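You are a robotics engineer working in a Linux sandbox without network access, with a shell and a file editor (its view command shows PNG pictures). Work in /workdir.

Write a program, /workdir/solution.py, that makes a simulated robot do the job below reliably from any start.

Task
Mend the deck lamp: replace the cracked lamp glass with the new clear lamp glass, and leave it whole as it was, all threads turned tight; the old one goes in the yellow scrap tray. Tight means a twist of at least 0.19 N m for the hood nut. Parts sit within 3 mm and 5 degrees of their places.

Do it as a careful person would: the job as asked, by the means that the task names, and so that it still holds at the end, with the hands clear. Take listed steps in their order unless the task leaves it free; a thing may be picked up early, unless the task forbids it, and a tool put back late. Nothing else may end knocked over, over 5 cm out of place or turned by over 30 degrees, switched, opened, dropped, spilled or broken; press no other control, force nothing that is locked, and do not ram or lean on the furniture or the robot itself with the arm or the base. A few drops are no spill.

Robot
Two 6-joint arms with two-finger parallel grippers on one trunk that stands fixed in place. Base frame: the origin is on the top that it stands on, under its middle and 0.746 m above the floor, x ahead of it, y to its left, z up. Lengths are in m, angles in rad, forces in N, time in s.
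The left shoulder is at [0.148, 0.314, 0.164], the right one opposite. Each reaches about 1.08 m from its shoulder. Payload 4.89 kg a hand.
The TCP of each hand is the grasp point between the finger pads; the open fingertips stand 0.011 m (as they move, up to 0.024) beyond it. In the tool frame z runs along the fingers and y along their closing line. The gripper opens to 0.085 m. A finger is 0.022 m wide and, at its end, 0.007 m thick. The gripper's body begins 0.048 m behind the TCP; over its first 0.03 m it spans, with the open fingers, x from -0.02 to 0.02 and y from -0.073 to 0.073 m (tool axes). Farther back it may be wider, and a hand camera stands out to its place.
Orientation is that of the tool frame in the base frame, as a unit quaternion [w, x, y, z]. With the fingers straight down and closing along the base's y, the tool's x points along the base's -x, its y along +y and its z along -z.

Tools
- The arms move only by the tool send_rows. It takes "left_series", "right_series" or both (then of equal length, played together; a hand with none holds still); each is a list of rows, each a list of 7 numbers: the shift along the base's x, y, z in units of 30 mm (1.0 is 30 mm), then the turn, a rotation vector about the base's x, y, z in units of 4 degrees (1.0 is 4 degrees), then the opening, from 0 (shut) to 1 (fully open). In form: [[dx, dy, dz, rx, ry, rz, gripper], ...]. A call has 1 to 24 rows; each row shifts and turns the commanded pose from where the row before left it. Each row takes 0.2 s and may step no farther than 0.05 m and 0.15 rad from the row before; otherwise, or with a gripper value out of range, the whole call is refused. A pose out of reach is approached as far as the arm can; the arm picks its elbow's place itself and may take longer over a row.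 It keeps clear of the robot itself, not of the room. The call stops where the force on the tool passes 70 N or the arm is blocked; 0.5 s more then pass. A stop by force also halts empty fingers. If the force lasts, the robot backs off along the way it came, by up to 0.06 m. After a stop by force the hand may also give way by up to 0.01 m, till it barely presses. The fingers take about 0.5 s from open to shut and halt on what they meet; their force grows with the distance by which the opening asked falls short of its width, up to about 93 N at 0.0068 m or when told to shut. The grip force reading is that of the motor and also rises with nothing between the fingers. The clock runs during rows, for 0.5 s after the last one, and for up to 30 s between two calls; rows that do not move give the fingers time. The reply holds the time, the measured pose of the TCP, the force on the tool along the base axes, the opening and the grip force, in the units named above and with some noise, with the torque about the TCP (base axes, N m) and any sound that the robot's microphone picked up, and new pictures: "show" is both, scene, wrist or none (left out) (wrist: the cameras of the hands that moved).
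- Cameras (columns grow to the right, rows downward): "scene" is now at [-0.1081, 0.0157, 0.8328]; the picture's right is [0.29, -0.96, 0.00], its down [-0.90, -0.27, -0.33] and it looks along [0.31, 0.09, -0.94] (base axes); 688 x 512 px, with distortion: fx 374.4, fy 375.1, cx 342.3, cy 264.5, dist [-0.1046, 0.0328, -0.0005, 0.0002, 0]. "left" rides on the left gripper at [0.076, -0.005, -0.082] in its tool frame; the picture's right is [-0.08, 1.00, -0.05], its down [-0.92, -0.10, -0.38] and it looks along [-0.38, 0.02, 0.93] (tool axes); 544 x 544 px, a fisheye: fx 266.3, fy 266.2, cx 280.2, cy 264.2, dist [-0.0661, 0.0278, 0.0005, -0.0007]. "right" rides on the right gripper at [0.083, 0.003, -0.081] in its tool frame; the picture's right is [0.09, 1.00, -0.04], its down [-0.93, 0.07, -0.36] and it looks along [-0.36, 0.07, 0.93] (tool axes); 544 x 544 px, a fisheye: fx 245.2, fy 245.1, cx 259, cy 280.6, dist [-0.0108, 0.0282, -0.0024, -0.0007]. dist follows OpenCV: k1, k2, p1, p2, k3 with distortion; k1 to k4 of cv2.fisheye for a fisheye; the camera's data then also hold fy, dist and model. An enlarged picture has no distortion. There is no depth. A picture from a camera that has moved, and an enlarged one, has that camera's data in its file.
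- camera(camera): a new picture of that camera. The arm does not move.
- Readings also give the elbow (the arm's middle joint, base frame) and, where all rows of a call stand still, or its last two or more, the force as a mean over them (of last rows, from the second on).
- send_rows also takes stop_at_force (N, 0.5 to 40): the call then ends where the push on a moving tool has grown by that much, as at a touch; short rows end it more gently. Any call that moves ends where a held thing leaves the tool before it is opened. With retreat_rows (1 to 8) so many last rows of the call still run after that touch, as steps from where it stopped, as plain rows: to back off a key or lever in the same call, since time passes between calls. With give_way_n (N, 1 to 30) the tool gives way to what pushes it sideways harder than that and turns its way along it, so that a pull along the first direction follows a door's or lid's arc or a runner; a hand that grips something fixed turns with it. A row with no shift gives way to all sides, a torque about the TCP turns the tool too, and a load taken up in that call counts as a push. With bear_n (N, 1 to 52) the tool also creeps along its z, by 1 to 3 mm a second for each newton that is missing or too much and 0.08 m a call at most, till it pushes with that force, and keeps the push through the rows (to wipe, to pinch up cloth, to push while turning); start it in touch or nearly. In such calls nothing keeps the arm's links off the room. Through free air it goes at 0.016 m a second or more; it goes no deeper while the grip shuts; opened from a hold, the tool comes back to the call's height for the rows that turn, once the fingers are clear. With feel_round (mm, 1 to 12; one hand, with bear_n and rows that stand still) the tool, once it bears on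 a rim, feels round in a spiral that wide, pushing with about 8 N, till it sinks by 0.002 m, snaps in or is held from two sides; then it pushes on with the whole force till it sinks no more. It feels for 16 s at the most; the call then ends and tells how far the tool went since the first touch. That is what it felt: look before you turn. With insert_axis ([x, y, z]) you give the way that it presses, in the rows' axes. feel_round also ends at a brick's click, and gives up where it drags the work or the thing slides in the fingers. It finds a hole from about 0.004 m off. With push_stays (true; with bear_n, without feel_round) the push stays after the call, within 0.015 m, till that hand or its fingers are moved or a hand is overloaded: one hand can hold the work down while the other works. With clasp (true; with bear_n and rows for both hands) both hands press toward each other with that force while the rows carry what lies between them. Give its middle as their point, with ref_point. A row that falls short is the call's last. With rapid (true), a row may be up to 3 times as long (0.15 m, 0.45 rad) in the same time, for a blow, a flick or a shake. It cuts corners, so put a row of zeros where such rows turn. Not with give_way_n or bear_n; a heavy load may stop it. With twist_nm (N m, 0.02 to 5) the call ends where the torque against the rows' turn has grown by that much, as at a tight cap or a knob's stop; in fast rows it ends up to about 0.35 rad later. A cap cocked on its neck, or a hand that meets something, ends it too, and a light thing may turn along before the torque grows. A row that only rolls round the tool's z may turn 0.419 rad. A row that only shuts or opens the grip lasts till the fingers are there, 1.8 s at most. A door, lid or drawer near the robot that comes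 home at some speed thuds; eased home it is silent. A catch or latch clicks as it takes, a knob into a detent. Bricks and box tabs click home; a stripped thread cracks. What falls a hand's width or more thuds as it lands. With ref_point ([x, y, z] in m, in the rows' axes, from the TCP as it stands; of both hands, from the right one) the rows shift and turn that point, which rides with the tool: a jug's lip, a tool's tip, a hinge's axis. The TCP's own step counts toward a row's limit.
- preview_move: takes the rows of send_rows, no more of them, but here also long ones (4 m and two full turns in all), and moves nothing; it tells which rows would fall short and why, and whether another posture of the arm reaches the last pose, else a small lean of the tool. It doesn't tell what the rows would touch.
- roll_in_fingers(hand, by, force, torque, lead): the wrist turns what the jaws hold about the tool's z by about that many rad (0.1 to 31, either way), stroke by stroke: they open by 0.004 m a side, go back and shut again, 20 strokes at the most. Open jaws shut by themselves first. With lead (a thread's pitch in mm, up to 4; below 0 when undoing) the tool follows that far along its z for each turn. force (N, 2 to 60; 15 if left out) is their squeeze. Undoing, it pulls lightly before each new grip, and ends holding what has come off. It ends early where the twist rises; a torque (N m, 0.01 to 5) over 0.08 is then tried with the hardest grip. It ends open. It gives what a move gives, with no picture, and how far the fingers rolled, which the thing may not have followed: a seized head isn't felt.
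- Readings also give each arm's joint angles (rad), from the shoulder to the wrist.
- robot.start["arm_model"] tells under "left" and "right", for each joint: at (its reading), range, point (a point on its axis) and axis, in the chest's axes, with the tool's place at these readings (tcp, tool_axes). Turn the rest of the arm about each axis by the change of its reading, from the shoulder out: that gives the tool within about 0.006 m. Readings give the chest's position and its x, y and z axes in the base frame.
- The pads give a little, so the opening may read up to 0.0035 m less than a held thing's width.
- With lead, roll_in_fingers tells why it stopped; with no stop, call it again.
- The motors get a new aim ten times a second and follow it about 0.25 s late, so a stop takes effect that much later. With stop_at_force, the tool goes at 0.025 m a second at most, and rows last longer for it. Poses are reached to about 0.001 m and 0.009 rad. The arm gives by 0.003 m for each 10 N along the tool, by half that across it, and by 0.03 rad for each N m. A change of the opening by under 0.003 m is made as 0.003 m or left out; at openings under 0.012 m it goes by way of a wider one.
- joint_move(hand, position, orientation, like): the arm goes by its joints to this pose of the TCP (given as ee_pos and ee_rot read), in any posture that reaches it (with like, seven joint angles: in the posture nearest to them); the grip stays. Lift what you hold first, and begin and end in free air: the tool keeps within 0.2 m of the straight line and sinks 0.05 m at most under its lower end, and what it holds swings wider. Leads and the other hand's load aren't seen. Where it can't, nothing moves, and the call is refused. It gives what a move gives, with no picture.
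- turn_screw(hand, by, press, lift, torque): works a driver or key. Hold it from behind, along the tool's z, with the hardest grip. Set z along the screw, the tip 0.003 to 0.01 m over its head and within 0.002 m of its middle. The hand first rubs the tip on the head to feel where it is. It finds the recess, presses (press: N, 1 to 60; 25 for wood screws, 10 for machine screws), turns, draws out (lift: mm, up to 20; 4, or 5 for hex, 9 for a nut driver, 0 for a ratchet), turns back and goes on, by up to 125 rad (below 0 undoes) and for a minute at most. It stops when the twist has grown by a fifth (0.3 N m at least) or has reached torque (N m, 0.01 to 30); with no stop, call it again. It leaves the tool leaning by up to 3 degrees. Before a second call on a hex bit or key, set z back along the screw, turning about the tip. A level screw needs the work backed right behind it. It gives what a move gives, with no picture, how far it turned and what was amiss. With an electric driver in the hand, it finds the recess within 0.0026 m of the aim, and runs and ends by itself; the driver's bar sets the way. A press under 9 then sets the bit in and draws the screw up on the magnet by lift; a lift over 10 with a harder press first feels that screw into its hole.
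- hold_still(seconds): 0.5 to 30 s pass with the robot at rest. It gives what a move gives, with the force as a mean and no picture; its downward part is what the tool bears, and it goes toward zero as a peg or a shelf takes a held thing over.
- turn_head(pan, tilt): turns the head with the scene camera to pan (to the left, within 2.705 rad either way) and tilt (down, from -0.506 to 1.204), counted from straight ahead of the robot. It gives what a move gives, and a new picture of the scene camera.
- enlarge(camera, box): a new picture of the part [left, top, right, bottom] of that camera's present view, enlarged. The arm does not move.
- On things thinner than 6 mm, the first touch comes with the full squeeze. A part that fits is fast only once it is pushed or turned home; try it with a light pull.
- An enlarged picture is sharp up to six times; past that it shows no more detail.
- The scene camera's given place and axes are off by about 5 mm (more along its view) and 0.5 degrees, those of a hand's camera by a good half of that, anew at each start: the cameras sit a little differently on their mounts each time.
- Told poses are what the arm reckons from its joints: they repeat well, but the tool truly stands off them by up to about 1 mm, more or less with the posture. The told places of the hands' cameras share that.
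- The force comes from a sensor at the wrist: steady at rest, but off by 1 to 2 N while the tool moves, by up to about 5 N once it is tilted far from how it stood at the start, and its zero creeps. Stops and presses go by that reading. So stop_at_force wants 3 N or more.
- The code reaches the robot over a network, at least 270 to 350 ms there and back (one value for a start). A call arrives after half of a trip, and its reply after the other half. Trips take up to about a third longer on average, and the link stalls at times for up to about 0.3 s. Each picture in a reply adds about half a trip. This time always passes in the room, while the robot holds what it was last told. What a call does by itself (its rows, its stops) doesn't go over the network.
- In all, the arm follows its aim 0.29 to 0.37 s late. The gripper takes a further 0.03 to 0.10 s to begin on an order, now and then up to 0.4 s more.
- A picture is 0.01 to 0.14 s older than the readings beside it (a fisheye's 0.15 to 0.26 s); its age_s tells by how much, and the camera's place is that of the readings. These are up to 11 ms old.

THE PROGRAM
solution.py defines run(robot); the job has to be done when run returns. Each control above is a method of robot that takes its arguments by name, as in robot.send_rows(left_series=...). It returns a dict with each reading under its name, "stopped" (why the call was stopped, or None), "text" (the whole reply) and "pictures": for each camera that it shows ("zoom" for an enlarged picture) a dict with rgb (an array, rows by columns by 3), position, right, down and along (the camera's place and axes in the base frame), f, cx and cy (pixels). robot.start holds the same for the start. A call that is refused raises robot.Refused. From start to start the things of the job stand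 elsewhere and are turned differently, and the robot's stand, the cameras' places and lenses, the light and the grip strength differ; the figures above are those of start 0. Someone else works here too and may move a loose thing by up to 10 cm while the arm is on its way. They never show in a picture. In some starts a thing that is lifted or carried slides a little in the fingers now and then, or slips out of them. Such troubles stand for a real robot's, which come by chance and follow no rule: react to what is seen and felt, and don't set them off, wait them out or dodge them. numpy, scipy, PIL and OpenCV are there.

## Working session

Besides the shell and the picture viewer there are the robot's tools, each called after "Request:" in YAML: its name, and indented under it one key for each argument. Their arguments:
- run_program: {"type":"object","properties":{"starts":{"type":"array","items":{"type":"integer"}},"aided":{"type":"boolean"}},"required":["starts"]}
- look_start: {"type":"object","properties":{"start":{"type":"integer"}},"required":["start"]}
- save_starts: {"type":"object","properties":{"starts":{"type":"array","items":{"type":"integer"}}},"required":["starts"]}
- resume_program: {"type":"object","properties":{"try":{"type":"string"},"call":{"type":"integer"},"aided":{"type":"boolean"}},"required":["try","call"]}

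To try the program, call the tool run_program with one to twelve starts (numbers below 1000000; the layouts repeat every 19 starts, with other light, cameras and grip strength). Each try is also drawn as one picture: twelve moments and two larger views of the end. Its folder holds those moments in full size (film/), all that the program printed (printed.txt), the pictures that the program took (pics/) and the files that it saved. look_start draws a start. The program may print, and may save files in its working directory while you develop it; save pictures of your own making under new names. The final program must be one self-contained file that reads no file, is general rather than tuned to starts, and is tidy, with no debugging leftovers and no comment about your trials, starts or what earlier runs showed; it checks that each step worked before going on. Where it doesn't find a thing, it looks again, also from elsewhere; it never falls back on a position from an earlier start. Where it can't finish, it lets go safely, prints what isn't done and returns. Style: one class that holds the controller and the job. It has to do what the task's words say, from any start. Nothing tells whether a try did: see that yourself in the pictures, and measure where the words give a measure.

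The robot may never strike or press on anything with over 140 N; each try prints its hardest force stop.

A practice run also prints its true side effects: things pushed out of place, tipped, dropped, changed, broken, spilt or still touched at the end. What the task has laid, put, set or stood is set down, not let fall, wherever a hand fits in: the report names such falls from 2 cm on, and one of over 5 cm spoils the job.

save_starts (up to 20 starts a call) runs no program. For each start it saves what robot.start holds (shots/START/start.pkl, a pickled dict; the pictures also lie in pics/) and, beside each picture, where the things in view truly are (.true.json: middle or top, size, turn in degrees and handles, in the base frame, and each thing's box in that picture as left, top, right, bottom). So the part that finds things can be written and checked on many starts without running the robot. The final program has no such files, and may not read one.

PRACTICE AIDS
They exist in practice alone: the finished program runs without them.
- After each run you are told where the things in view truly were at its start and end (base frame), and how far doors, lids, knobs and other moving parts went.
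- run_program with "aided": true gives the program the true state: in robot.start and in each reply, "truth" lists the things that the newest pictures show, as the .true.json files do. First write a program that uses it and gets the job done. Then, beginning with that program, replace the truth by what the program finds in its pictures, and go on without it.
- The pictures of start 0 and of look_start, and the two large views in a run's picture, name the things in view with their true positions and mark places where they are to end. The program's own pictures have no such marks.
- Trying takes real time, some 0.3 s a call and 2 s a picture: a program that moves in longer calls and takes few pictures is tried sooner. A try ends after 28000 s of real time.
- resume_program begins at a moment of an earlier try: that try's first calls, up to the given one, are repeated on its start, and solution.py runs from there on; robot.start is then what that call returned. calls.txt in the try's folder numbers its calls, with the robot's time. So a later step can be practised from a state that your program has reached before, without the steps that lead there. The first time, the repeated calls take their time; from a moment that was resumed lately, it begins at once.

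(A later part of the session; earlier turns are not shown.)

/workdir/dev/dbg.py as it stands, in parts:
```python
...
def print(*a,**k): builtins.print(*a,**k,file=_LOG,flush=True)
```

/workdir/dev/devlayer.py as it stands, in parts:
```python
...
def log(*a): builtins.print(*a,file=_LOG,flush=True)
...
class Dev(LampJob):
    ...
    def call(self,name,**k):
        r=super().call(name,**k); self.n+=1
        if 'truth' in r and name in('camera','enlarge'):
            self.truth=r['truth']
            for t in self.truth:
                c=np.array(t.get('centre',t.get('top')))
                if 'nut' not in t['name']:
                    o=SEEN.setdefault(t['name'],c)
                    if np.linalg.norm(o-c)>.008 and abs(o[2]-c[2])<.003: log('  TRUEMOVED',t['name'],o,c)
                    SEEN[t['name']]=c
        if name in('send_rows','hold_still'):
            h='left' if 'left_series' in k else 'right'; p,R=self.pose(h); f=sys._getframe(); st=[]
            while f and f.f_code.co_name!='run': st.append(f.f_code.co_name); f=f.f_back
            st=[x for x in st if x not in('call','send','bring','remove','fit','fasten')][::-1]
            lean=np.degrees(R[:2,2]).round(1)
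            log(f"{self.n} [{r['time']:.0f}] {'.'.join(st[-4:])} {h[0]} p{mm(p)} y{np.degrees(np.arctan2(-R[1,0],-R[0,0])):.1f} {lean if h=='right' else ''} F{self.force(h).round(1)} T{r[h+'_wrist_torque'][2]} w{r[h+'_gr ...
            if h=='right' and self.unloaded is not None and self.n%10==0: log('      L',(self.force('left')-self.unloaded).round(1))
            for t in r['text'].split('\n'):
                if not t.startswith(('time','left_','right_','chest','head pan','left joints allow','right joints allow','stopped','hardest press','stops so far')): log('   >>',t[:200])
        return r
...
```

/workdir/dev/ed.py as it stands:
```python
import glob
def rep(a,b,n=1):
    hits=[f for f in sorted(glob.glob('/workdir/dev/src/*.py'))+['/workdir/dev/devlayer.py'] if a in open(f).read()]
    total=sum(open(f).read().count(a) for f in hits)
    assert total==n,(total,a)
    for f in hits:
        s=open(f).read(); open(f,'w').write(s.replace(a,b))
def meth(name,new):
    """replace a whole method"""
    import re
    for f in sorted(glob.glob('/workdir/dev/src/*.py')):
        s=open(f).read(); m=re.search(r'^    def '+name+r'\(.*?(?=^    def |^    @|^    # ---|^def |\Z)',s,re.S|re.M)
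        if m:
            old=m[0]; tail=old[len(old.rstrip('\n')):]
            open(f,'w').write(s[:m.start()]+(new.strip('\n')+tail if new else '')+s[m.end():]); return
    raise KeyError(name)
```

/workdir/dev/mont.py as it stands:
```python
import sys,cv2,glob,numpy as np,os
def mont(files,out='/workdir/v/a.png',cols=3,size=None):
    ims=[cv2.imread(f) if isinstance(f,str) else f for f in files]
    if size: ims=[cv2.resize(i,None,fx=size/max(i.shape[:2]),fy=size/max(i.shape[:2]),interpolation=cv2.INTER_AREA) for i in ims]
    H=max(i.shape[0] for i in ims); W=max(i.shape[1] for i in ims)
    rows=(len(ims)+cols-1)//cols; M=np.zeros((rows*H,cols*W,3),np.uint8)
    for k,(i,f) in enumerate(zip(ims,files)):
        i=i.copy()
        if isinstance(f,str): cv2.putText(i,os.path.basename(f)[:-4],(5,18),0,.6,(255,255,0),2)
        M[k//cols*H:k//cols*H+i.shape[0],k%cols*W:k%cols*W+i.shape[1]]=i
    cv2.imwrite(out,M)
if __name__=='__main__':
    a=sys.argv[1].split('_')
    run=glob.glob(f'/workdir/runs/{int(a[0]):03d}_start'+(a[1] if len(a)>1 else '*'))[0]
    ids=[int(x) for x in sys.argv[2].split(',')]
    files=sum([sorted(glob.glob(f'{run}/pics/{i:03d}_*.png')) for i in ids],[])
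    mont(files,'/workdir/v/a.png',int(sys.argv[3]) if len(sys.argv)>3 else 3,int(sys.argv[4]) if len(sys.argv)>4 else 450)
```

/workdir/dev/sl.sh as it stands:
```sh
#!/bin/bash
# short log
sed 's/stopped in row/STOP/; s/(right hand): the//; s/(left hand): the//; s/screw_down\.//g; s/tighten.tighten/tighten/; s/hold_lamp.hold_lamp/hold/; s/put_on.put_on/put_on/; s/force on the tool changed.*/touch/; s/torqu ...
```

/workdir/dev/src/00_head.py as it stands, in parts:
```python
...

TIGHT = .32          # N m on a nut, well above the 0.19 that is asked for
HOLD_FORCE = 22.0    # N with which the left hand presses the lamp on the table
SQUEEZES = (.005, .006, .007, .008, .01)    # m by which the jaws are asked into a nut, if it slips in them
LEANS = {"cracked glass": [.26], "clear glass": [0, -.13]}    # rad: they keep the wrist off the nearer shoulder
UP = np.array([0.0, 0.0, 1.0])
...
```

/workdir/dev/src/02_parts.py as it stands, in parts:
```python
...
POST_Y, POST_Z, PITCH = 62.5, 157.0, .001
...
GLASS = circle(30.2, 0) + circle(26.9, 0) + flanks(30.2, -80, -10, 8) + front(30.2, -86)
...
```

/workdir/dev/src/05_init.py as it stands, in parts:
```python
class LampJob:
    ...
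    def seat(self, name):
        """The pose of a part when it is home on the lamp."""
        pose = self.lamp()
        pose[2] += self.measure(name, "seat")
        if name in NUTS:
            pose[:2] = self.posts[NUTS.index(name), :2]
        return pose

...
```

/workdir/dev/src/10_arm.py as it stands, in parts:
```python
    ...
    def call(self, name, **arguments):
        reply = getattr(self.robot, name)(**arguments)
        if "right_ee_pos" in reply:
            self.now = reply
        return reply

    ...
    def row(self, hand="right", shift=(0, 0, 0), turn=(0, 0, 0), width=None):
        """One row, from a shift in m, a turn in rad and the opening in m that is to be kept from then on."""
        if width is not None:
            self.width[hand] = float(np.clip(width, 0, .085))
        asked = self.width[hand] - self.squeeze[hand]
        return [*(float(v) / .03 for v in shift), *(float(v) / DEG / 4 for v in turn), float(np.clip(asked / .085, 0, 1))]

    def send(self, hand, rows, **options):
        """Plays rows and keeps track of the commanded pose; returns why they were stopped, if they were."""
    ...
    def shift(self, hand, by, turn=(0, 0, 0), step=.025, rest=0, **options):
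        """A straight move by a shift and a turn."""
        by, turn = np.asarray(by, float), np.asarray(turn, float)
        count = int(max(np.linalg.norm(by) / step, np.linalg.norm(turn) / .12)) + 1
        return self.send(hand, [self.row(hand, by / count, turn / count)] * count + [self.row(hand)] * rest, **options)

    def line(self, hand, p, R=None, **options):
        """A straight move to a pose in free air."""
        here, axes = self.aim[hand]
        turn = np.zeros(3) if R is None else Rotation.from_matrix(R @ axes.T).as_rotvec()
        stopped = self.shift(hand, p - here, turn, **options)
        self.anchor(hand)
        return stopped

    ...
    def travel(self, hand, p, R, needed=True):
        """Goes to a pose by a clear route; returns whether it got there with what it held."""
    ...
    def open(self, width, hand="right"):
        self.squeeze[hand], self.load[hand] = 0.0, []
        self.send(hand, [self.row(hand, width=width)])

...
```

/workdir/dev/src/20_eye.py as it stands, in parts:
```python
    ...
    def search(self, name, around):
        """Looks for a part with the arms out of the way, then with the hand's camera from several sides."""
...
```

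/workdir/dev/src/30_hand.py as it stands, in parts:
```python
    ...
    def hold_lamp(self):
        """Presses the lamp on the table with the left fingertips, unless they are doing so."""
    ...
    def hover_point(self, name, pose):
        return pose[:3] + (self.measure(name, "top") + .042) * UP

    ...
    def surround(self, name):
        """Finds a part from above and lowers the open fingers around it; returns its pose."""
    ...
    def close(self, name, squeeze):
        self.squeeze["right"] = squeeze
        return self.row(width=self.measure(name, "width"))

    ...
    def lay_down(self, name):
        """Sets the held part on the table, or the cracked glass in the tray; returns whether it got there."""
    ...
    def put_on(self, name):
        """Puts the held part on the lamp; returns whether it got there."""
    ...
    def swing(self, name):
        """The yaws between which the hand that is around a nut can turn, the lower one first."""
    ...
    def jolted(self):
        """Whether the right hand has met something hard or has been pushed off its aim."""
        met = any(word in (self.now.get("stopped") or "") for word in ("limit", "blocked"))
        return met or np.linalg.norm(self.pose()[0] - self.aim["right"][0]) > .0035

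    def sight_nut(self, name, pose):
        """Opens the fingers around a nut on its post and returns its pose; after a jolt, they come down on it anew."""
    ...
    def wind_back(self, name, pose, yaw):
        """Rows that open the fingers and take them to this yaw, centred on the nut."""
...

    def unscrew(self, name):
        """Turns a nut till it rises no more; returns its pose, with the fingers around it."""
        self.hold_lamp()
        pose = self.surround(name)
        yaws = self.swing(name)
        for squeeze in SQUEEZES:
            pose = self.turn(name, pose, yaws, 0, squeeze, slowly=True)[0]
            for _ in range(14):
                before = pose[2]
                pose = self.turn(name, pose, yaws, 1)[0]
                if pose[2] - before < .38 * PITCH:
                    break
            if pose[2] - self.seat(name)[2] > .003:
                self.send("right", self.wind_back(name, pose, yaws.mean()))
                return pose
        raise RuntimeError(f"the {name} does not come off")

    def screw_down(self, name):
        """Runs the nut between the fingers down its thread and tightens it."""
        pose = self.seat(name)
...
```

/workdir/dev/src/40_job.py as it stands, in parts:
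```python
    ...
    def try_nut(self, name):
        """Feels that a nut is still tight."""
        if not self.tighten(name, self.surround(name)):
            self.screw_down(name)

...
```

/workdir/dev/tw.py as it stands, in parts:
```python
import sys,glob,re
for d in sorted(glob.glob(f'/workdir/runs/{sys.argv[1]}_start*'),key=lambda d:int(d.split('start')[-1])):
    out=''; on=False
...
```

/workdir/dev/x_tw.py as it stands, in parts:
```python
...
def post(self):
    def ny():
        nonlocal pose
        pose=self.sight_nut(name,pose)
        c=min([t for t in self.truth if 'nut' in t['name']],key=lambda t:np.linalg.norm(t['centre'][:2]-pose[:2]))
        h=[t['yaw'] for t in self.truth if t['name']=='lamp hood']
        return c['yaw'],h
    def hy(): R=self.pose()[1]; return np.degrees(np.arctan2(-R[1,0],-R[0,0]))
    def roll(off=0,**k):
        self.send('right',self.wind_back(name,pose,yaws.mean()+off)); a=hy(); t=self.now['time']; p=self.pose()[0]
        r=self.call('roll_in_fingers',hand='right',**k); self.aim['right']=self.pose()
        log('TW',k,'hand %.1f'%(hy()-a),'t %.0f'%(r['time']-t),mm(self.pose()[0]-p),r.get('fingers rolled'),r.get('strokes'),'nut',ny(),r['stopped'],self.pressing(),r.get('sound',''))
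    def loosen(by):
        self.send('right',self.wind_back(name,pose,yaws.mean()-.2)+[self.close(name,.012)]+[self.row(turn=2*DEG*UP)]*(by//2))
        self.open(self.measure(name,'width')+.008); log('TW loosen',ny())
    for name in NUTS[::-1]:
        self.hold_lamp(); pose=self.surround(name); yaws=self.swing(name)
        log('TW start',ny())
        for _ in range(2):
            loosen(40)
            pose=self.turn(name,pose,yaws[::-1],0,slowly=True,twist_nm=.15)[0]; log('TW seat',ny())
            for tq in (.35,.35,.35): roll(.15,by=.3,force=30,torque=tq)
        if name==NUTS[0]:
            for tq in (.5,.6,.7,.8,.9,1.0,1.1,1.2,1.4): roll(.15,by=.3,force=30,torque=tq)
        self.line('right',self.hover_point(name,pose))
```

```bash
cd /workdir/runs; for s in 21 24 32 29; do echo $s; grep "^TW\|>>" 036_start$s/log.txt | sed "s/the twist at the wrist rose/ROSE/; s/ the torque asked for//; s/'force': 30, //; s/[{}',]//g; s/by: 0.3 torque://" | cut -c1-200; done
```

```text
21
TW start (-94.0 [-94.0])
TW loosen (-54.0 [-94.0])
TW seat (-89.0 [-94.0])
TW  0.35 hand -25.5 t 14 [0.5 -0.2 -0.3] 0.297 2 nut (-91.0 [-94.0]) None True 
TW  0.35 hand -7.5 t 13 [0.5 -1.5 -0.1] 0.07 2 nut (-104.0 [-97.0]) ROSE to True 
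TW  0.35 hand -0.5 t 13 [1.6 -0.3 0.7] 0.0 2 nut (-109.0 [-99.0]) ROSE to True 
TW loosen (-91.0 [-96.0])
TW seat (-92.0 [-96.0])
TW  0.35 hand -4.1 t 13 [1.0 -0.3 0.4] 0.0 2 nut (-106.0 [-98.0]) ROSE to True 
TW  0.35 hand -1.1 t 12 [0.8 0.9 0.4] 0.0 2 nut (-110.0 [-99.0]) ROSE to True 
TW  0.35 hand -2.9 t 12 [0.6 -0.4 0.2] 0.0 2 nut (-112.0 [-101.0]) ROSE to True 
TW start (-101.0 [-101.0])
TW loosen (-60.0 [-101.0])
TW seat (-95.0 [-101.0])
TW  0.35 hand -5.0 t 13 [-0.7 -0.1 0.0] 0.0 2 nut (-107.0 [-102.0]) ROSE to True 
TW  0.35 hand -5.4 t 13 [-2.5 0.1 0.2] 0.0 2 nut (-120.0 [-104.0]) ROSE to True 
TW  0.35 hand -4.9 t 13 [-0.6 0.0 -0.1] 0.0 2 nut (-120.0 [-104.0]) ROSE to True 
TW loosen (-99.0 [-101.0])
TW seat (-99.0 [-101.0])
TW  0.35 hand -17.1 t 6 [0.1 -0.2 0.0] 0.297 1 nut (-109.0 [-103.0]) None True 
TW  0.35 hand -1.1 t 12 [-1.9 -0.2 0.2] 0.0 2 nut (-117.0 [-104.0]) ROSE to True 
TW  0.35 hand -4.1 t 12 [-0.5 0.2 0.2] 0.0 2 nut (-119.0 [-105.0]) ROSE to True 
TW  0.5 hand -7.0 t 12 [-1.4 0.3 0.3] 0.0 2 nut (-122.0 [-106.0]) ROSE to True 
TW  0.6 hand -11.8 t 13 [-2.0 0.8 0.3] 0.07 2 nut (-126.0 [-109.0]) ROSE to True 
TW  0.7 hand -14.7 t 13 [-2.3 -0.2 0.7] 0.0 2 nut (-128.0 [-111.0]) ROSE to True 
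TW  0.8 hand -16.4 t 13 [-0.2 0.5 0.2] 0.297 2 nut (-129.0 [-111.0]) None True 
TW  0.9 hand -17.4 t 5 [0.2 0.3 0.2] 0.297 1 nut (-130.0 [-112.0]) None True 
TW  1.0 hand -17.2 t 6 [0.5 0.4 0.1] 0.297 1 nut (-130.0 [-113.0]) None True 
TW  1.1 hand -16.9 t 6 [0.7 -1.0 0.0] 0.297 1 nut (-131.0 [-113.0]) None True 
TW  1.2 hand -17.4 t 6 [-0.5 0.0 0.1] 0.297 1 nut (-131.0 [-113.0]) None True 
TW  1.4 hand -17.0 t 6 [-0.2 0.0 0.2] 0.297 1 nut (-131.0 [-113.0]) None True 
24
TW start (-94.0 [-94.0])
TW loosen (-54.0 [-94.0])
TW seat (-91.0 [-94.0])
TW  0.35 hand -12.0 t 13 [0.7 -0.1 -0.1] 0.0 2 nut (-103.0 [-95.0]) ROSE to True 
TW  0.35 hand 1.5 t 12 [0.4 -0.4 0.2] 0.0 2 nut (-108.0 [-96.0]) ROSE to True 
TW  0.35 hand -0.3 t 12 [0.7 -0.2 0.3] 0.0 2 nut (-110.0 [-97.0]) ROSE to True 
TW loosen (-90.0 [-97.0])
TW seat (-90.0 [-97.0])
TW  0.35 hand -8.8 t 13 [0.3 -0.3 0.0] 0.0 2 nut (-107.0 [-98.0]) ROSE to True 
TW  0.35 hand -0.7 t 12 [0.4 0.1 0.2] 0.0 2 nut (-111.0 [-100.0]) ROSE to True 
TW  0.35 hand -3.3 t 13 [0.7 -0.2 0.3] 0.0 2 nut (-113.0 [-101.0]) ROSE to True 
TW start (-101.0 [-101.0])
TW loosen (-61.0 [-101.0])
TW seat (-97.0 [-101.0])
TW  0.35 hand -12.0 t 13 [-0.2 0.0 -0.1] 0.0 2 nut (-110.0 [-101.0]) ROSE to True 
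TW  0.35 hand -7.2 t 12 [-0.2 0.0 0.0] 0.0 2 nut (-123.0 [-102.0]) ROSE to True 
TW  0.35 hand -7.2 t 13 [-0.2 1.0 -0.2] 0.0 2 nut (-123.0 [-103.0]) ROSE to True 
TW loosen (-99.0 [-102.0])
TW seat (-97.0 [-102.0])
TW  0.35 hand -30.2 t 14 [-0.7 0.2 -0.1] 0.297 2 nut (-110.0 [-102.0]) None True 
TW  0.35 hand 0.6 t 12 [-0.1 0.2 0.0] 0.0 2 nut (-116.0 [-102.0]) ROSE to True 
TW  0.35 hand -3.6 t 12 [0.0 0.2 0.0] 0.0 2 nut (-119.0 [-102.0]) ROSE to True 
TW  0.5 hand -7.8 t 13 [-0.7 -0.2 0.3] 0.052 2 nut (-123.0 [-103.0]) ROSE to True 
TW  0.6 hand -10.0 t 12 [-0.8 0.7 -0.1] 0.0 2 nut (-125.0 [-105.0]) ROSE to True 
TW  0.7 hand -28.0 t 14 [-3.0 0.0 0.4] 0.297 2 nut (-129.0 [-108.0]) None True 
TW  0.8 hand -17.5 t 6 [-0.4 0.0 0.1] 0.297 1 nut (-130.0 [-108.0]) None True 
TW  0.9 hand -17.5 t 6 [0.2 -0.1 0.2] 0.297 1 nut (-130.0 [-108.0]) None True 
TW  1.0 hand -17.7 t 6 [-0.7 0.0 0.2] 0.297 1 nut (-130.0 [-108.0]) None True 
TW  1.1 hand -17.4 t 6 [0.6 0.1 0.0] 0.297 1 nut (-130.0 [-108.0]) None True 
TW  1.2 hand -17.4 t 6 [0.0 0.5 0.0] 0.297 1 nut (-130.0 [-108.0]) None True 
TW  1.4 hand -17.4 t 6 [-0.4 -0.4 0.0] 0.297 1 nut (-131.0 [-109.0]) None True 
32
TW start (-92.0 [-92.0])
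TW loosen (-51.0 [-92.0])
TW seat (-89.0 [-92.0])
TW  0.35 hand -5.9 t 12 [0.2 -0.3 0.2] 0.0 2 nut (-97.0 [-92.0]) ROSE to True 
TW  0.35 hand 1.5 t 12 [0.4 -0.4 -0.7] 0.0 2 nut (-103.0 [-92.0]) ROSE to True 
TW  0.35 hand -1.6 t 12 [1.0 0.6 0.0] 0.0 2 nut (-107.0 [-94.0]) ROSE to True 
TW loosen (-88.0 [-93.0])
TW seat (-90.0 [-93.0])
TW  0.35 hand -17.4 t 6 [0.0 -0.1 0.0] 0.297 1 nut (-99.0 [-93.0]) None True 
TW  0.35 hand -0.0 t 13 [0.3 -0.2 0.4] 0.0 2 nut (-105.0 [-94.0]) ROSE to True 
TW  0.35 hand -1.2 t 12 [0.9 -0.3 0.3] 0.0 2 nut (-106.0 [-96.0]) ROSE to True 
TW start (-95.0 [-96.0])
TW loosen (-55.0 [-96.0])
TW seat (-93.0 [-96.0])
TW  0.35 hand -17.3 t 5 [0.0 -0.1 0.0] 0.297 1 nut (-100.0 [-96.0]) None True 
TW  0.35 hand -16.9 t 6 [-0.1 0.0 0.0] 0.297 1 nut (-104.0 [-96.0]) None True 
TW  0.35 hand 1.2 t 12 [0.2 -0.1 0.1] 0.0 2 nut (-108.0 [-96.0]) ROSE to True 
TW loosen (-92.0 [-96.0])
TW seat (-88.0 [-96.0])
TW  0.35 hand -25.2 t 14 [0.2 -0.2 0.0] 0.297 2 nut (-94.0 [-96.0]) None True 
TW  0.35 hand -17.0 t 6 [0.3 0.0 -0.1] 0.297 1 nut (-100.0 [-96.0]) None True 
TW  0.35 hand 1.9 t 12 [-0.5 0.1 0.0] 0.0 2 nut (-106.0 [-96.0]) ROSE to True 
TW  0.5 hand -0.6 t 13 [0.1 0.3 0.1] 0.0 2 nut (-110.0 [-97.0]) ROSE to True 
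TW  0.6 hand -18.6 t 14 [-1.1 -0.1 0.2] 0.297 2 nut (-111.0 [-98.0]) None True 
TW  0.7 hand -4.0 t 13 [-1.2 -0.1 0.0] 0.0 2 nut (-112.0 [-99.0]) ROSE to True 
TW  0.8 hand -6.2 t 13 [-1.0 0.2 0.3] 0.0 2 nut (-113.0 [-99.0]) ROSE to True 
TW  0.9 hand -23.1 t 14 [-1.1 0.4 -0.1] 0.297 2 nut (-114.0 [-100.0]) None True 
TW  1.0 hand -17.8 t 5 [-0.1 0.1 0.0] 0.297 1 nut (-115.0 [-101.0]) None True 
TW  1.1 hand -18.0 t 6 [0.4 0.1 0.4] 0.297 1 nut (-115.0 [-101.0]) None True 
TW  1.2 hand -17.9 t 6 [-0.4 0.1 0.1] 0.297 1 nut (-116.0 [-102.0]) None True 
TW  1.4 hand -17.8 t 6 [0.7 0.5 0.2] 0.297 1 nut (-117.0 [-102.0]) None True 
29
TW start (-96.0 [-96.0])
TW loosen (-56.0 [-96.0])
TW seat (-86.0 [-96.0])
TW  0.35 hand -15.0 t 13 [-0.1 0.7 0.1] 0.0 2 nut (-103.0 [-96.0]) ROSE to True 
TW  0.35 hand -17.0 t 13 [2.6 -5.5 1.2] 0.297 2 nut (-123.0 [-106.0]) None True 
TW  0.35 hand -1.3 t 12 [0.7 0.2 -0.2] 0.0 2 nut (-121.0 [-105.0]) ROSE to True 
TW loosen (-89.0 [-102.0])
TW seat (-93.0 [-102.0])
TW  0.35 hand -14.4 t 13 [-0.1 -0.2 0.2] 0.0 2 nut (-109.0 [-103.0]) ROSE to True 
TW  0.35 hand -1.5 t 12 [0.1 0.1 0.2] 0.0 2 nut (-111.0 [-103.0]) ROSE to True 
TW  0.35 hand -9.4 t 13 [0.5 -0.1 0.1] 0.0 2 nut (-120.0 [-103.0]) ROSE to True 
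TW start (-103.0 [-103.0])
TW loosen (-63.0 [-103.0])
TW seat (-94.0 [-103.0])
TW  0.35 hand -11.0 t 12 [-0.4 -0.4 -0.2] 0.0 2 nut (-106.0 [-104.0]) ROSE to True 
TW  0.35 hand -13.8 t 13 [-0.8 -0.6 0.0] 0.0 2 nut (-122.0 [-105.0]) ROSE to True 
TW  0.35 hand -3.6 t 12 [0.5 -0.8 0.2] 0.0 2 nut (-122.0 [-104.0]) ROSE to True 
TW loosen (-84.0 [-103.0])
TW seat (-91.0 [-103.0])
TW  0.35 hand -14.3 t 13 [-0.1 0.3 0.0] 0.0 2 nut (-107.0 [-104.0]) ROSE to True 
TW  0.35 hand -0.2 t 12 [-0.2 -0.1 -0.1] 0.0 2 nut (-110.0 [-104.0]) ROSE to True 
TW  0.35 hand -0.0 t 12 [-1.0 -1.0 0.1] 0.0 2 nut (-115.0 [-105.0]) ROSE to True 
TW  0.5 hand -9.1 t 12 [-0.3 -0.2 0.0] 0.0 2 nut (-127.0 [-105.0]) ROSE to True 
TW  0.6 hand -5.4 t 13 [-0.3 -0.4 0.4] 0.0 2 nut (-125.0 [-104.0]) ROSE to True 
TW  0.7 hand -8.6 t 12 [-0.1 -0.3 -0.1] 0.0 2 nut (-127.0 [-104.0]) ROSE to True 
TW  0.8 hand -12.1 t 13 [-0.6 -0.7 0.4] 0.0 2 nut (-131.0 [-104.0]) ROSE to True 
TW  0.9 hand -15.9 t 13 [-2.4 0.4 -0.1] 0.0 2 nut (-134.0 [-105.0]) ROSE to True 
TW  1.0 hand -17.3 t 6 [-1.7 -0.6 1.0] 0.297 1 nut (-136.0 [-106.0]) None True 
TW  1.1 hand -17.1 t 6 [-1.6 -0.8 0.9] 0.297 1 nut (-137.0 [-108.0]) None True 
TW  1.2 hand -17.2 t 6 [-2.0 0.0 0.9] 0.297 1 nut (-138.0 [-109.0]) None True 
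TW  1.4 hand -17.2 t 6 [-2.5 -0.3 0.7] 0.297 1 nut (-140.0 [-110.0]) None True 
```

```bash
cd /workdir/dev; python3 - <<'E'
from ed import *
rep("TIGHT = .32          # N m","TIGHT = .4           # N m")
rep("HOLD_FORCE = 22.0 ","HOLD_FORCE = 28.0 ")
rep("SQUEEZES = (.005, .006, .007, .008, .01)    # m by which the jaws are asked into a nut, if it slips in them\n","")
meth('turn','''
    def turn(self, name, pose, yaws, rounds, step=None, squeeze=.0045, push=0.0, **limit):
        """Turns a nut by strokes from one yaw to the other, slowly if given a step; returns its pose and whether it resisted."""
        self.hold_lamp()
        angle = yaws[1] - yaws[0]
        lead, count = PITCH * angle / (2 * np.pi), int(abs(angle) / (step or .41)) + 1
        for _ in range(max(int(rounds * PITCH / abs(lead)), 1)):
            rows = self.wind_back(name, pose, yaws[0]) + [self.close(name, squeeze)]
            stroke = [self.row(shift=bool(step) * (lead - push) / count * UP, turn=angle / count * UP)] * count
            if step:
                stopped = self.send("right", rows) or self.send("right", stroke, **limit)
            else:
                stopped = self.send("right", rows + stroke)
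            pose, resisted = pose + [0, 0, lead, 0, 0, 0, 0], "torque" in stopped or self.now["right_wrist_torque"][2] > .1
            if resisted or self.jolted():
                break
        return self.sight_nut(name, pose), resisted
''')
meth('twist','')
meth('unscrew','''
    def unscrew(self, name):
        """Breaks a nut loose and turns it till it rises no more; returns its pose, with the fingers around it."""
        self.hold_lamp()
        pose = self.surround(name)
        yaws = self.swing(name)
        for _ in range(4):
            if pose[2] - self.seat(name)[2] < .002:
                pose = self.turn(name, pose, np.clip(yaws.mean() + [-.4, .4], *yaws), 0, step=.035, squeeze=.012)[0]
            for _ in range(14):
                before = pose[2]
                pose = self.turn(name, pose, yaws, 1)[0]
                if pose[2] - before < .38 * PITCH:
                    break
            if pose[2] - self.seat(name)[2] > .003:
                self.send("right", self.wind_back(name, pose, yaws.mean()))
                return pose
        raise RuntimeError(f"the {name} does not come off")
''')
rep('slowly=True','step=.075',3)
meth('tighten','''
    def tighten(self, name, pose, times=2):
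        """Turns a nut till the wrist has felt the full twist so many times; returns False if it still runs free."""
        yaw, felt = self.swing(name) @ [.35, .65], 0
        for attempt in range(8):
            self.hold_lamp()
            self.send("right", self.wind_back(name, pose, yaw))
            stopped = self.call("roll_in_fingers", hand="right", by=.3, force=30, torque=TIGHT)["stopped"]
            self.aim["right"] = self.pose()
            felt += "torque asked" in (stopped or "")
            pose = self.sight_nut(name, pose)
            if felt == times or not felt and attempt == 4:
                break
        if felt:
            self.line("right", self.hover_point(name, pose), step=.012)
        return felt > 0
''')
rep("if not self.tighten(name, self.surround(name)):","if not self.tighten(name, self.surround(name), 1):")
rep("""        if name in('send_rows','hold_still'):""","""        if name in('send_rows','hold_still','roll_in_fingers'):""")
rep("'hardest press','stops so far'","'hardest press','stops so far','fingers rolled','strokes'")
E
awk '/^=== 4/,/^=== 5/' ../runs/033_start33/log.txt | grep "FIND NUT\|STOP\|stopped\|lift" | ./sl.sh | cut -c1-120
```

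```text
42 [90] unscrew.hold.shift l p[77.7 154.7 53.2] y12.1 F[ 1.7 -2.3 1.8] T0.18 w0.0 g50 STOP 8 touch
46 FIND NUT r ok 0.83 [140.0 87.6 130.3] d[0.1 0.0 -0.1] err[0.0 0.6 0.3] y-90 t0
49 FIND NUT r ok 0.84 [140.0 87.9 129.9] d[-0.0 0.3 -0.4] err[-0.0 0.9 -0.1] y-90 t0
55 FIND NUT r ok 0.76 [140.2 87.4 130.2] d[0.2 -0.5 0.0] err[0.2 0.4 0.2] y-21 t0
60 FIND NUT r ok 0.79 [140.1 87.4 130.9] d[-0.1 -0.0 -0.1] err[0.1 0.4 -0.1] y-93 t0
65 FIND NUT r ok 0.80 [139.9 87.1 131.8] d[-0.1 -0.3 0.1] err[-0.1 0.1 -0.2] y-165 t0
70 FIND NUT r ok 0.79 [139.8 86.9 132.5] d[-0.1 -0.2 -0.2] err[-0.2 -0.1 -0.5] y122 t0
75 FIND NUT r ok 0.80 [139.8 86.8 133.1] d[-0.0 -0.1 -0.2] err[-0.2 0.8 0.1] y49 t0
80 FIND NUT r ok 0.79 [140.0 86.4 134.0] d[0.2 -0.4 0.1] err[-0.0 0.4 0.0] y-21 t0
85 FIND NUT r ok 0.78 [139.8 86.5 134.4] d[-0.2 0.1 -0.5] err[-0.2 0.5 -0.6] y-97 t0
87 [210] lift r p[140.0 86.3 149.1] y89.7 F[ 0.3 -0.2 0.8] T0.0 w24.3 g31 
88 [212] lift.shift r p[140.0 86.2 149.1] y89.7 F[ 0.2 -0.3 -0.2] T0.0 w24.3 g31 STOP 3 touch
89 [213] lift.line.shift r p[140.0 86.2 149.1] y89.7 F[ 0.6 0.2 -0.1] T-0.01 w24.3 g30 
90 [215] lift.open r p[140.0 86.2 149.1] y89.7 F[ 0.4 0. -0.1] T-0.01 w34.3 g0 
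93 FIND NUT r ok 0.83 [140.0 86.7 134.6] d[0.2 0.2 4.2] err[0.0 0.7 -0.4] y-97 t0
96 FIND NUT r ok 0.83 [139.9 86.7 134.6] d[-0.1 0.0 0.0] err[-0.1 0.7 -0.4] y-97 t0
102 FIND NUT r ok 0.78 [139.9 86.6 134.9] d[0.0 -0.1 -0.0] err[-0.1 0.6 -0.1] y-1 t0
107 FIND NUT r ok 0.77 [139.7 86.6 135.7] d[-0.2 -0.0 -0.0] err[-0.3 0.6 -0.3] y-72 t0
112 FIND NUT r ok 0.81 [139.6 86.3 136.6] d[-0.1 -0.2 0.1] err[-0.4 0.3 -0.4] y-148 t0
117 FIND NUT r ok 0.80 [139.7 86.4 137.0] d[0.2 0.1 -0.4] err[-0.3 0.4 0.0] y140 t0
122 FIND NUT r ok 0.80 [139.8 86.9 136.9] d[0.0 0.5 -0.9] err[-0.2 -0.1 -0.1] y69 t0
124 [299] lift r p[139.7 86.9 151.5] y90.0 F[ 0.4 -1. 0. ] T0.0 w22.7 g19 
125 [301] lift.shift r p[139.7 86.8 158.8] y90.0 F[ 0.5 0.3 -0.4] T0.0 w22.7 g19 
126 [302] lift.shift r p[139.7 86.5 170.2] y90.0 F[ 0.4 0.1 -0.9] T-0.01 w22.7 g19 
128 FIND NUT r ok 0.73 [328.2 -111.7 31.0] a[-90.3 -0.3 -0.4] s0.878 d[-0.0 0.2 0.9] err[0.2 0.3 -0.0] y68 t0
131 [313] lay_down.lower.shift r p[328.1 -112.3 18.5] y89.7 F[0.2 0.2 0.5] T0.01 w22.7 g19 STOP 7 touch
```

```bash
cd /workdir/dev; python3 - <<'E'
from ed import *
rep('''self.turn(name, pose, yaws, 1)[0]
                if pose[2] - before < .38 * PITCH:''','''self.turn(name, pose, yaws, 1.1)[0]
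                if pose[2] - before < .4 * PITCH:''')
E
cat > ev.py <<'E'
import sys,glob,re
for d in sorted(glob.glob(f'/workdir/runs/{sys.argv[1]}_start*'),key=lambda d:int(d.split('start')[-1])):
    print('##',d.split('/')[-1]); prev=''; step=''
    for l in open(d+'/log.txt'):
        l=l.rstrip(); show=False
        if l.startswith('==='): step=l[4:6]
        if re.search(r'TRUEMOVED|NOROUTE|>>|held thing|limit|blocked|Error|nothing',l): show=True
        if 'FIND' in l and 'NONE' in l and not re.search(r'WHOLE_LAMP s|GLASS s',l): show=True
        if 'FIND' in l and 'carry' in prev:
            v=[abs(float(x)) for x in re.search(r' d\[([^]]*)\]',l)[1].split()]; a=[abs(float(x)) for x in re.search(r' a\[([^]]*)\]',l)[1].split()][1:]
            if max(v)>1.3 or max(a)>2: show=True
        if re.search(r'lift.shift.*stopped|surround.line.shift.*stopped|put_on.shift|lay_down.shift|travel.*stopped',l): show=True
        if show: print('  ',step,re.sub(' +',' ',l)[:170])
        prev=l
E
python3 ev.py 033 | sed 's/stopped in row/STOP/; s/(right hand): the//; s/force on the tool changed.*/touch/'
```

```text
## 033_start19
   2   TRUEMOVED lamp hood [0.024 0.153 0.136] [0.035 0.13 0.136]
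   2   TRUEMOVED cracked lamp glass [0.024 0.152 0.076] [0.036 0.131 0.076]
   2   TRUEMOVED deck lamp [0.024 0.153 0.063] [0.035 0.13 0.063]
## 033_start20
## 033_start21
   5  165 FIND NUT r ok 0.72 [311.7 -239.5 33.3] a[-90.5 -0.6 0.5] s0.919 d[-0.3 -0.3 -2.5] err[-0.3 0.5 -0.7] y-23 t0
   6  182 FIND HOOD r NONE 0.29 [424.9 -272.7 32.3] a[-60.6 -0.3 0.2] s0.919 d[-0.2 -1.0 -2.3] err[-0.1 -0.7 -0.2] y-142 t0
   11 270 FIND NUT r ok 0.72 [139.7 74.8 181.6] a[-90.2 0.6 0.2] s0.919 d[0.1 -0.3 -2.6] err[-0.3 -0.2 -0.4] y-158 t0
   13  raise RuntimeError(f"the {name} does not get tight")
   13 RuntimeError: the right nut does not get tight
## 033_start22
## 033_start23
   12 341 FIND POST r NONE 0.45 [144.8 212.0 154.7] a[2.9 0.0 0.0] s1.000 d[0.5 0.5 0.0]
## 033_start24
   9   TRUEMOVED clear lamp glass [0.076 0.186 0.034] [0.02 0.186 0.034]
   9  219 FIND GLASS r NONE 0.08 [74.5 197.5 80.9] a[-4.3 0.0 0.0] s0.906 d[-1.5 12.0 7.5] err[54.5 11.5 7.9] y-101 t0
## 033_start29
   7  192 FIND GLASS r ok 0.45 [97.0 -185.3 129.8] a[-89.9 -0.1 -0.1] s0.873 d[0.7 -0.7 -3.3] err[1.0 -1.3 1.8] y-90 t3
   7  197 [469] lay_down.shift r p[95.6 -184.8 131.8] y89.9 [ 0.8 -14.3] F[-0.6 0.3 -0.6] T0.01 w51.3 g42
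   9  225 FIND GLASS r ok 0.77 [152.5 33.2 173.6] a[-96.1 -0.4 0.1] s0.873 d[0.4 0.4 -3.4] err[0.5 0.2 -0.4] y-122 t0
## 033_start30
   10 249 FIND HOOD r NONE 0.30 [152.8 25.6 186.7] a[-3.7 -0.3 -3.0] s0.954 d[2.3 -1.2 0.0] err[2.8 -0.4 0.0] y-97 t0
   12 363 FIND POST r NONE 0.29 [147.5 84.5 140.7] a[1.4 0.0 0.0] s0.954 d[-3.5 -2.8 0.0]
   12 367 [845] put_on.put_on.shift r p[150.4 88.5 200.4] y91.5 [0.3 2.1] F[-0.5 -0.6 0.1] T0.0 w24.8 g28
   12 369 FIND NUT r ok 0.73 [150.3 89.8 181.2] a[-88.7 -0.1 2.2] s0.954 d[-0.5 1.6 -2.2] err[0.3 -0.2 0.2] y69 t2
   12 377 FIND NUT r NONE 0.42 [152.4 83.8 153.4] a[0.9 0.0 0.0] s0.954 d[0.5 -4.0 -1.4] err[0.4 -4.2 5.4] y68 t0
## 033_start31
## 033_start32
   10 233 [541] put_on.put_on.carry.travel r p[266.6 -139.1 185.3] y133.8 [ 0.2 -0.1] F[ 1. 0.2 -1.1] T0.0 w33.7 g0 STOP 6  held thing left the tool;
   10  TRUEMOVED lamp hood [ 0.328 -0.176 0.025] [ 0.263 -0.193 0.025]
   10 253 FIND POST r NONE 0.14 [143.6 203.2 148.0] a[-2.0 0.0 0.0] s0.988 d[0.9 0.2 0.0]
   12 351 [800] put_on.put_on.carry.travel r p[266.9 29.7 86.8] y98.1 [0.3 0. ] F[ 0.2 -0.2 -1.1] T0.01 w21.1 g0 STOP 4  held thing left the tool; th
   13  raise RuntimeError(f"the {name} does not get tight")
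   13 RuntimeError: the right nut does not get tight
## 033_start33
   4  88 [212] lift.shift r p[140.0 86.2 149.1] y89.7 [0.2 0.1] F[ 0.2 -0.3 -0.2] T0.0 w24.3 g31 STOP 3  touch
   5   >> right hand out of reach, approached as far as the arm can: row 9 (row 9: the arm would meet the other arm; short by 0.0 m and 0.209 rad)
   5   >> right hand out of reach, approached as far as the arm can: row 4 (row 4: the arm would meet the other arm; short by 0.0 m and 0.244 rad)
   5   >> right hand out of reach, approached as far as the arm can: row 2 (row 2: the arm would meet the other arm; short by 0.0 m and 0.332 rad)
   5   >> right hand out of reach, approached as far as the arm can: row 2 (row 2: the arm would meet the other arm; short by 0.0 m and 0.279 rad)
   5  178 [429] lift.shift r p[138.9 200.3 148.5] y5.2 [0.1 0.3] F[0.7 0. 0.1] T0.0 w24.8 g30 STOP 3  touch
## 033_start35
   11 269 FIND NUT r NONE 0.04 [355.5 -9.9 -1.7] a[-90.3 0.0 0.0] s0.919 d[11.4 5.8 -8.5] err[-46.5 -17.9 -7.7] y82 t0
```

```bash
cd /workdir/runs; awk '/^=== 5/,/^=== 6/' 033_start33/log.txt | ../dev/sl.sh | cut -c1-130 | sed -n '1,62p' | sed 's/right hand out of reach, approached as far as the arm can://'
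```

```text
=== 5 take off the left nut
 HOLD [-1.817 0.163 0.006 0.08 2.672 1.867]
134 [318] unscrew.surround.open r p[327.9 -112.3 47.2] y89.7 F[ 0.2 0.4 -0.7] T-0.02 w38.3 g0 
135 [322] unscrew.surround.travel r p[140.2 197.1 173.2] y90.2 F[0.5 0.1 0.3] T0.0 w38.3 g0 
136 FIND NUT r ok 0.79 [140.7 197.1 130.0] d[0.3 -0.3 -0.4] err[-0.3 0.1 0.0] y-90 t0
137 [324] unscrew.surround.travel r p[140.0 197.2 164.4] y89.7 F[ 0.5 0.2 -0.2] T0.01 w38.3 g0 
138 [326] unscrew.surround.line.shift r p[140.1 197.5 144.3] y89.7 F[ 0.2 -0.2 -0.1] T0.0 w38.3 g0 
139 FIND NUT r ok 0.82 [140.8 197.0 129.9] d[0.1 -0.1 -0.2] err[-0.2 -0.0 -0.1] y-90 t0
 SWING [ 42. 138.]
 HOLD [-1.818 0.163 0.006 0.084 2.675 1.87 ]
142 [330] unscrew.turn r p[140.4 197.4 144.5] y41.5 F[ 0.9 1.4 -0.2] T0.08 w24.8 g31 
143 [336] unscrew.turn r p[140.6 197.4 144.7] y137.5 F[ 0.1 -0.5 2.1] T-0.01 w24.8 g31 
144 [337] unscrew.turn.sight_nut.open r p[140.6 197.3 143.6] y137.7 F[ 0.4 0.2 -0.1] T0.01 w32.7 g0 
145 FIND NUT r ok 0.78 [140.2 197.8 130.0] d[-0.6 0.8 -0.1] err[-0.8 0.8 0.0] y6 t0
 HOLD [-1.817 0.162 0.006 0.08 2.672 1.866]
146 [342] unscrew.turn r p[140.1 198.1 144.7] y137.5 F[ 0.2 -0.7 2.7] T-0.03 w24.3 g23 
147 [346] unscrew.turn r p[140.4 197.9 144.3] y137.3 F[ 0.9 0.6 -0.3] T-0.02 w23.5 g18 
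148 [351] unscrew.turn r p[140.4 197.9 144.5] y137.5 F[0.5 0.2 0. ] T-0.01 w22.7 g16 
149 [352] unscrew.turn.sight_nut.open r p[140.4 197.9 144.5] y137.5 F[ 0.2 0.1 -0.1] T-0.01 w32.4 g0 
150 FIND NUT r ok 0.79 [139.9 198.3 130.7] d[-0.3 0.5 -0.2] err[-0.1 0.3 -0.3] y-65 t0
 HOLD [-1.818 0.162 0.005 0.083 2.675 1.869]
151 [357] unscrew.turn r p[139.9 198.6 144.9] y137.3 F[ 1. 0.1 -0.5] T0.0 w23.5 g24 
152 [362] unscrew.turn r p[140.3 198.4 145.0] y137.4 F[ 0.9 0.5 -0.4] T-0.03 w24.3 g25 
153 [366] unscrew.turn r p[140.7 198.1 146.2] y137.7 F[3.4 0.4 1.8] T-0.03 w24.3 g30 
154 [367] unscrew.turn.sight_nut.open r p[139.7 197.8 144.9] y137.8 F[1.2 0.2 0.4] T-0.02 w32.4 g0 
155 FIND NUT r ok 0.78 [139.9 199.0 131.5] d[-0.1 0.6 0.0] err[-0.1 1.0 -0.5] y-138 t0
 HOLD [-1.818 0.163 0.006 0.085 2.675 1.872]
156 [372] unscrew.turn r p[140.4 198.5 146.3] y137.5 F[0.5 0. 2. ] T-0.03 w24.8 g26 
157 [377] unscrew.turn r p[139.9 199.0 146.2] y137.5 F[ 0.4 -0.1 -0.3] T-0.03 w24.3 g25 
158 [381] unscrew.turn r p[140.0 199.0 146.5] y137.4 F[ 0.3 0.7 -0.7] T-0.03 w24.0 g23 
159 [383] unscrew.turn.sight_nut.open r p[140.0 199.0 146.5] y137.4 F[ 0.3 0.7 -0.8] T-0.01 w32.7 g0 
160 FIND NUT r ok 0.81 [139.5 199.3 132.5] d[-0.4 0.3 0.1] err[-0.5 0.3 -0.5] y152 t0
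 HOLD [-1.817 0.162 0.005 0.082 2.675 1.868]
161 [388] unscrew.turn r p[140.2 198.8 146.8] y137.8 F[ 3.9 -1.9 -0.8] T-0.03 w23.2 g19 
162 [392] unscrew.turn r p[140.2 199.1 147.0] y137.5 F[ 4.2 -2.1 0. ] T-0.03 w22.7 g16 
163 [397] unscrew.turn r p[140.0 199.4 147.3] y137.5 F[ 3.8 -0.7 -0.6] T0.01 w23.5 g23 
164 [399] unscrew.turn.sight_nut.open r p[139.2 199.3 147.4] y137.7 F[ 1.1 -0.2 -0.6] T-0.02 w32.4 g0 
165 FIND NUT r ok 0.78 [139.2 199.6 133.0] d[-0.2 0.3 -0.2] err[-0.8 0.6 0.0] y72 t0
 HOLD [-1.815 0.163 0.006 0.083 2.671 1.866]
166 [404] unscrew.turn r p[139.6 199.2 147.8] y137.5 F[3.9 1.6 0. ] T-0.03 w24.0 g24 
167 [408] unscrew.turn r p[139.9 199.1 147.9] y137.3 F[ 4.4 -1.6 -0.4] T-0.03 w24.3 g25 
168 [413] unscrew.turn r p[139.5 199.6 148.2] y137.3 F[ 1. 0.8 -0.3] T-0.02 w24.8 g30 
169 [414] unscrew.turn.sight_nut.open r p[138.8 199.3 148.2] y137.3 F[ 0.6 0.5 -0.3] T-0.01 w32.7 g0 
170 FIND NUT r ok 0.82 [139.0 200.1 133.8] d[-0.2 0.5 -0.0] err[0.0 0.1 -0.2] y1 t0
 HOLD [-1.814 0.163 0.006 0.082 2.671 1.865]
171 [419] unscrew.turn r p[138.9 200.2 148.4] y48.2 F[ 1. -0.1 -0.2] T-0.03 w24.3 g25 
 >>  row 9 (row 9: the arm would meet the other arm; short by 0.0 m and 
172 [421] unscrew.turn r p[138.8 200.2 148.4] y5.0 F[0.6 0.3 0.1] T0.0 w32.7 g0 
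 >>  row 4 (row 4: the arm would meet the other arm; short by 0.0 m and 
173 [422] unscrew.turn r p[138.8 200.2 148.4] y5.2 F[0.7 0.2 0.2] T0.0 w32.7 g0 
 >>  row 2 (row 2: the arm would meet the other arm; short by 0.0 m and 
174 [424] unscrew.turn.sight_nut.open r p[138.8 200.2 148.4] y5.2 F[0.6 0.2 0.1] T0.01 w32.7 g0 
175 FIND NUT r ok 0.82 [139.2 200.6 134.0] d[0.2 0.5 -0.6] err[0.2 0.6 -0.0] y8 t0
176 [426] unscrew r p[138.8 200.2 148.4] y5.2 F[0.6 0.2 0.2] T0.0 w32.7 g0 
 >>  row 2 (row 2: the arm would meet the other arm; short by 0.0 m and 
177 [427] lift r p[138.9 200.3 148.5] y5.2 F[0.7 0.5 0.2] T0.0 w24.8 g31 
178 [429] lift.shift r p[138.9 200.3 148.5] y5.2 F[0.7 0. 0.1] T0.0 w24.8 g30 STOP 3 touch
179 [430] lift.line.shift r p[138.9 200.3 148.5] y5.2 F[0.6 0.2 0.1] T0.0 w24.8 g31 
180 [431] lift.open r p[138.9 200.3 148.5] y5.2 F[0.5 0.4 0.1] T0.0 w34.8 g0 
 L [-0.4 2.8 19.8]
 HOLD [-1.814 0.163 0.006 0.082 2.671 1.864]
181 [433] unscrew.surround.open r p[138.9 200.3 148.5] y5.2 F[0.5 0.4 0. ] T0.0 w38.9 g0 
```

```bash
cd /workdir/runs; awk '$1>=186&&$1<=208' 033_start29/log.txt | ../dev/sl.sh | cut -c1-150; echo;  awk '$1>=359&&$1<=383' 033_start30/log.txt | ../dev/sl.sh | cut -c1-150; cd ../dev; python3 -c "
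from mont import mont
mont(['../runs/033_start29/f0192.jpg','../runs/033_start30/f0363.jpg','../runs/033_start32/f0253.jpg','../runs/033_start23/f0341.jpg','../runs/033_start30/f0377.jpg','../runs/033_start30/f0362.jpg'],'/workdir/v/a.png',3,450)"
```

```text
186 [449] surround.line.shift r p[152.2 32.6 113.4] y83.9 F[-0.5 0.3 0.3] T0.02 w67.2 g0 
187 FIND GLASS r ok 0.78 [151.7 33.1 117.2] d[-0.3 -0.1 -0.0] err[0.7 0.1 0.2] y-95 t0
188 [452] lift r p[152.2 32.6 113.5] y83.8 F[-0.5 0.2 0.6] T0.02 w51.5 g43 
189 [454] lift.shift r p[152.1 32.4 125.8] y83.8 F[-0.1 0.4 -0.5] T-0.01 w51.5 g43 
190 [455] lift.shift r p[152.1 32.5 170.7] y83.8 F[-0.3 -0.1 -0.7] T0.0 w51.5 g43 
191 [460] lay_down.carry.travel r p[96.9 -185.0 129.4] y90.0 F[-0.6 0.1 -0.4] T0.04 w51.3 g42 
192 FIND GLASS r ok 0.45 [97.0 -185.3 129.8] a[-89.9 -0.1 -0.1] s0.873 d[0.7 -0.7 -3.3] err[1.0 -1.3 1.8] y-90 t3
194 [463] lay_down.lower.line.shift r p[96.0 -184.1 129.2] y90.0 F[-0.3 0.1 0.1] T0.01 w51.3 g42 
195 [466] lay_down.lower.line.shift r p[96.1 -184.2 83.9] y89.9 F[-0.8 0.4 0. ] T0.05 w51.3 g42 
196 [467] lay_down.lower.shift r p[96.1 -183.6 82.0] y90.0 F[-0.6 0.3 0.7] T0.02 w51.3 g42 STOP 5 touch
197 [469] lay_down.shift r p[95.6 -184.8 131.8] y89.9 F[-0.6 0.3 -0.6] T0.01 w51.3 g42 
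198 [474] lay_down.rest.travel r p[359.9 -286.6 542.4] y0.2 F[-0.6 0.6 -0.8] T-0.02 w51.3 g42 
200 [480] lay_down.carry.travel r p[95.8 -184.9 132.1] y89.8 F[-0.6 0.3 0.1] T0.04 w51.3 g43 
201 FIND GLASS r ok 0.48 [95.7 -182.2 128.6] a[-90.2 -0.3 -3.5] s0.873 d[-0.2 3.0 -3.9] err[0.7 2.8 -1.4] y-90 t5
203 [482] lay_down.lower.line.shift r p[95.8 -186.9 132.3] y89.9 F[-0.8 0.2 -0.6] T0.02 w51.3 g42 
204 [485] lay_down.lower.line.shift r p[95.8 -186.8 87.4] y89.9 F[-0.2 -0.1 -0.1] T0.01 w51.3 g42 
205 [487] lay_down.lower.shift r p[95.9 -186.5 83.5] y89.9 F[-0.7 0.4 0.9] T0.02 w51.3 g42 STOP 6 touch
206 [488] lay_down.release.open r p[95.9 -186.5 83.4] y89.9 F[-0.8 0.4 0.6] T0.03 w62.3 g0 
207 [490] lay_down.release.line.shift r p[95.6 -187.2 122.3] y89.9 F[-0.5 0.4 -0.2] T0.01 w62.3 g0 
208 [494] check_scrap.rest.travel r p[360.0 -286.7 541.8] y-0.0 F[-0.9 0.4 0.1] T-0.03 w62.3 g0 

359 [835] put_on.carry.travel r p[174.9 74.6 195.8] y90.2 F[ 0.7 -1.2 0.9] T0.0 w24.8 g28 
360 [836] put_on.carry.travel r p[152.5 86.1 197.1] y90.3 F[ 0.8 -1.2 0.1] T0.0 w24.8 g28 
361 FIND NUT r ok 0.56 [152.6 84.1 180.1] a[-89.7 -0.1 -2.2] s0.954 d[-0.2 -1.8 -4.0] err[0.6 -1.9 3.1] y68 t0
362 FIND HOODED_LAMP r ok 0.39 [152.4 27.7 -9.1] d[-0.5 0.4 0.0] err[-0.6 -0.3 0.7] y-90 t0
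363 FIND POST r NONE 0.29 [147.5 84.5 140.7] d[-3.5 -2.8 0.0] 
364 [839] put_on.lower.line.shift r p[151.0 88.1 197.5] y91.3 F[ 0.2 -0.9 0.2] T0.01 w24.8 g28 
365 [841] put_on.lower.line.shift r p[150.9 88.3 174.1] y91.3 F[ 0.1 -1.4 0.7] T0.02 w24.8 g28 
366 [843] put_on.lower.shift r p[151.4 87.7 173.0] y91.5 F[ 0.7 -1.8 1.4] T0.01 w24.8 g28 STOP 4 touch
367 [845] put_on.shift r p[150.4 88.5 200.4] y91.5 F[-0.5 -0.6 0.1] T0.0 w24.8 g28 
368 [846] put_on.carry.travel r p[150.8 89.6 200.4] y91.3 F[-0.1 -1. -0.1] T-0.01 w24.8 g28 
369 FIND NUT r ok 0.73 [150.3 89.8 181.2] a[-88.7 -0.1 2.2] s0.954 d[-0.5 1.6 -2.2] err[0.3 -0.2 0.2] y69 t2
370 FIND HOODED_LAMP r ok 0.42 [152.2 27.4 -9.1] d[-0.2 -0.2 0.0] err[-0.8 -0.6 0.7] y-90 t0
371 FIND POST r ok 0.70 [151.9 87.8 140.7] d[1.2 0.8 0.0] 
372 [849] put_on.lower.line.shift r p[151.4 88.4 201.0] y90.6 F[ 0.1 -1.1 0. ] T0.0 w24.8 g28 
373 [851] put_on.lower.line.shift r p[152.4 88.9 175.9] y90.6 F[ 0. -1.2 0.8] T0.02 w24.8 g28 
374 [853] put_on.lower.shift r p[152.4 88.7 167.8] y90.6 F[-0.4 -1.9 1.2] T0.02 w24.8 g28 STOP 7 touch
375 [854] put_on.release.open r p[152.4 88.8 167.8] y90.6 F[-0.4 -1.3 1.4] T0.01 w37.2 g0 
376 [856] sight_nut.open r p[152.4 88.8 167.8] y90.6 F[-0.4 -1.2 1.4] T0.01 w34.0 g0 
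377 FIND NUT r NONE 0.42 [152.4 83.8 153.4] d[0.5 -4.0 -1.4] err[0.4 -4.2 5.4] y68 t0
378 [859] sight_nut.shift r p[152.1 88.3 197.5] y90.6 F[-0.1 -1. 0.2] T-0.01 w34.0 g0 
379 [861] sight_nut.surround.open r p[152.1 88.4 197.4] y90.6 F[ 0. -0.7 0.4] T-0.01 w41.3 g0 
380 [862] sight_nut.surround.travel r p[151.9 87.9 183.7] y91.1 F[-0.1 -0.3 0.7] T0.01 w41.3 g0 
381 FIND NUT r ok 0.80 [152.1 88.0 148.7] d[0.3 0.2 7.1] err[0.1 0.0 0.7] y68 t0
382 [864] sight_nut.surround.travel r p[151.9 88.0 183.3] y91.1 F[-0.5 -0.9 0.8] T0.01 w41.3 g0 
383 [866] sight_nut.surround.line.shift r p[151.9 88.5 161.9] y91.1 F[-0.3 -1.2 1. ] T0.01 w41.3 g0 
```

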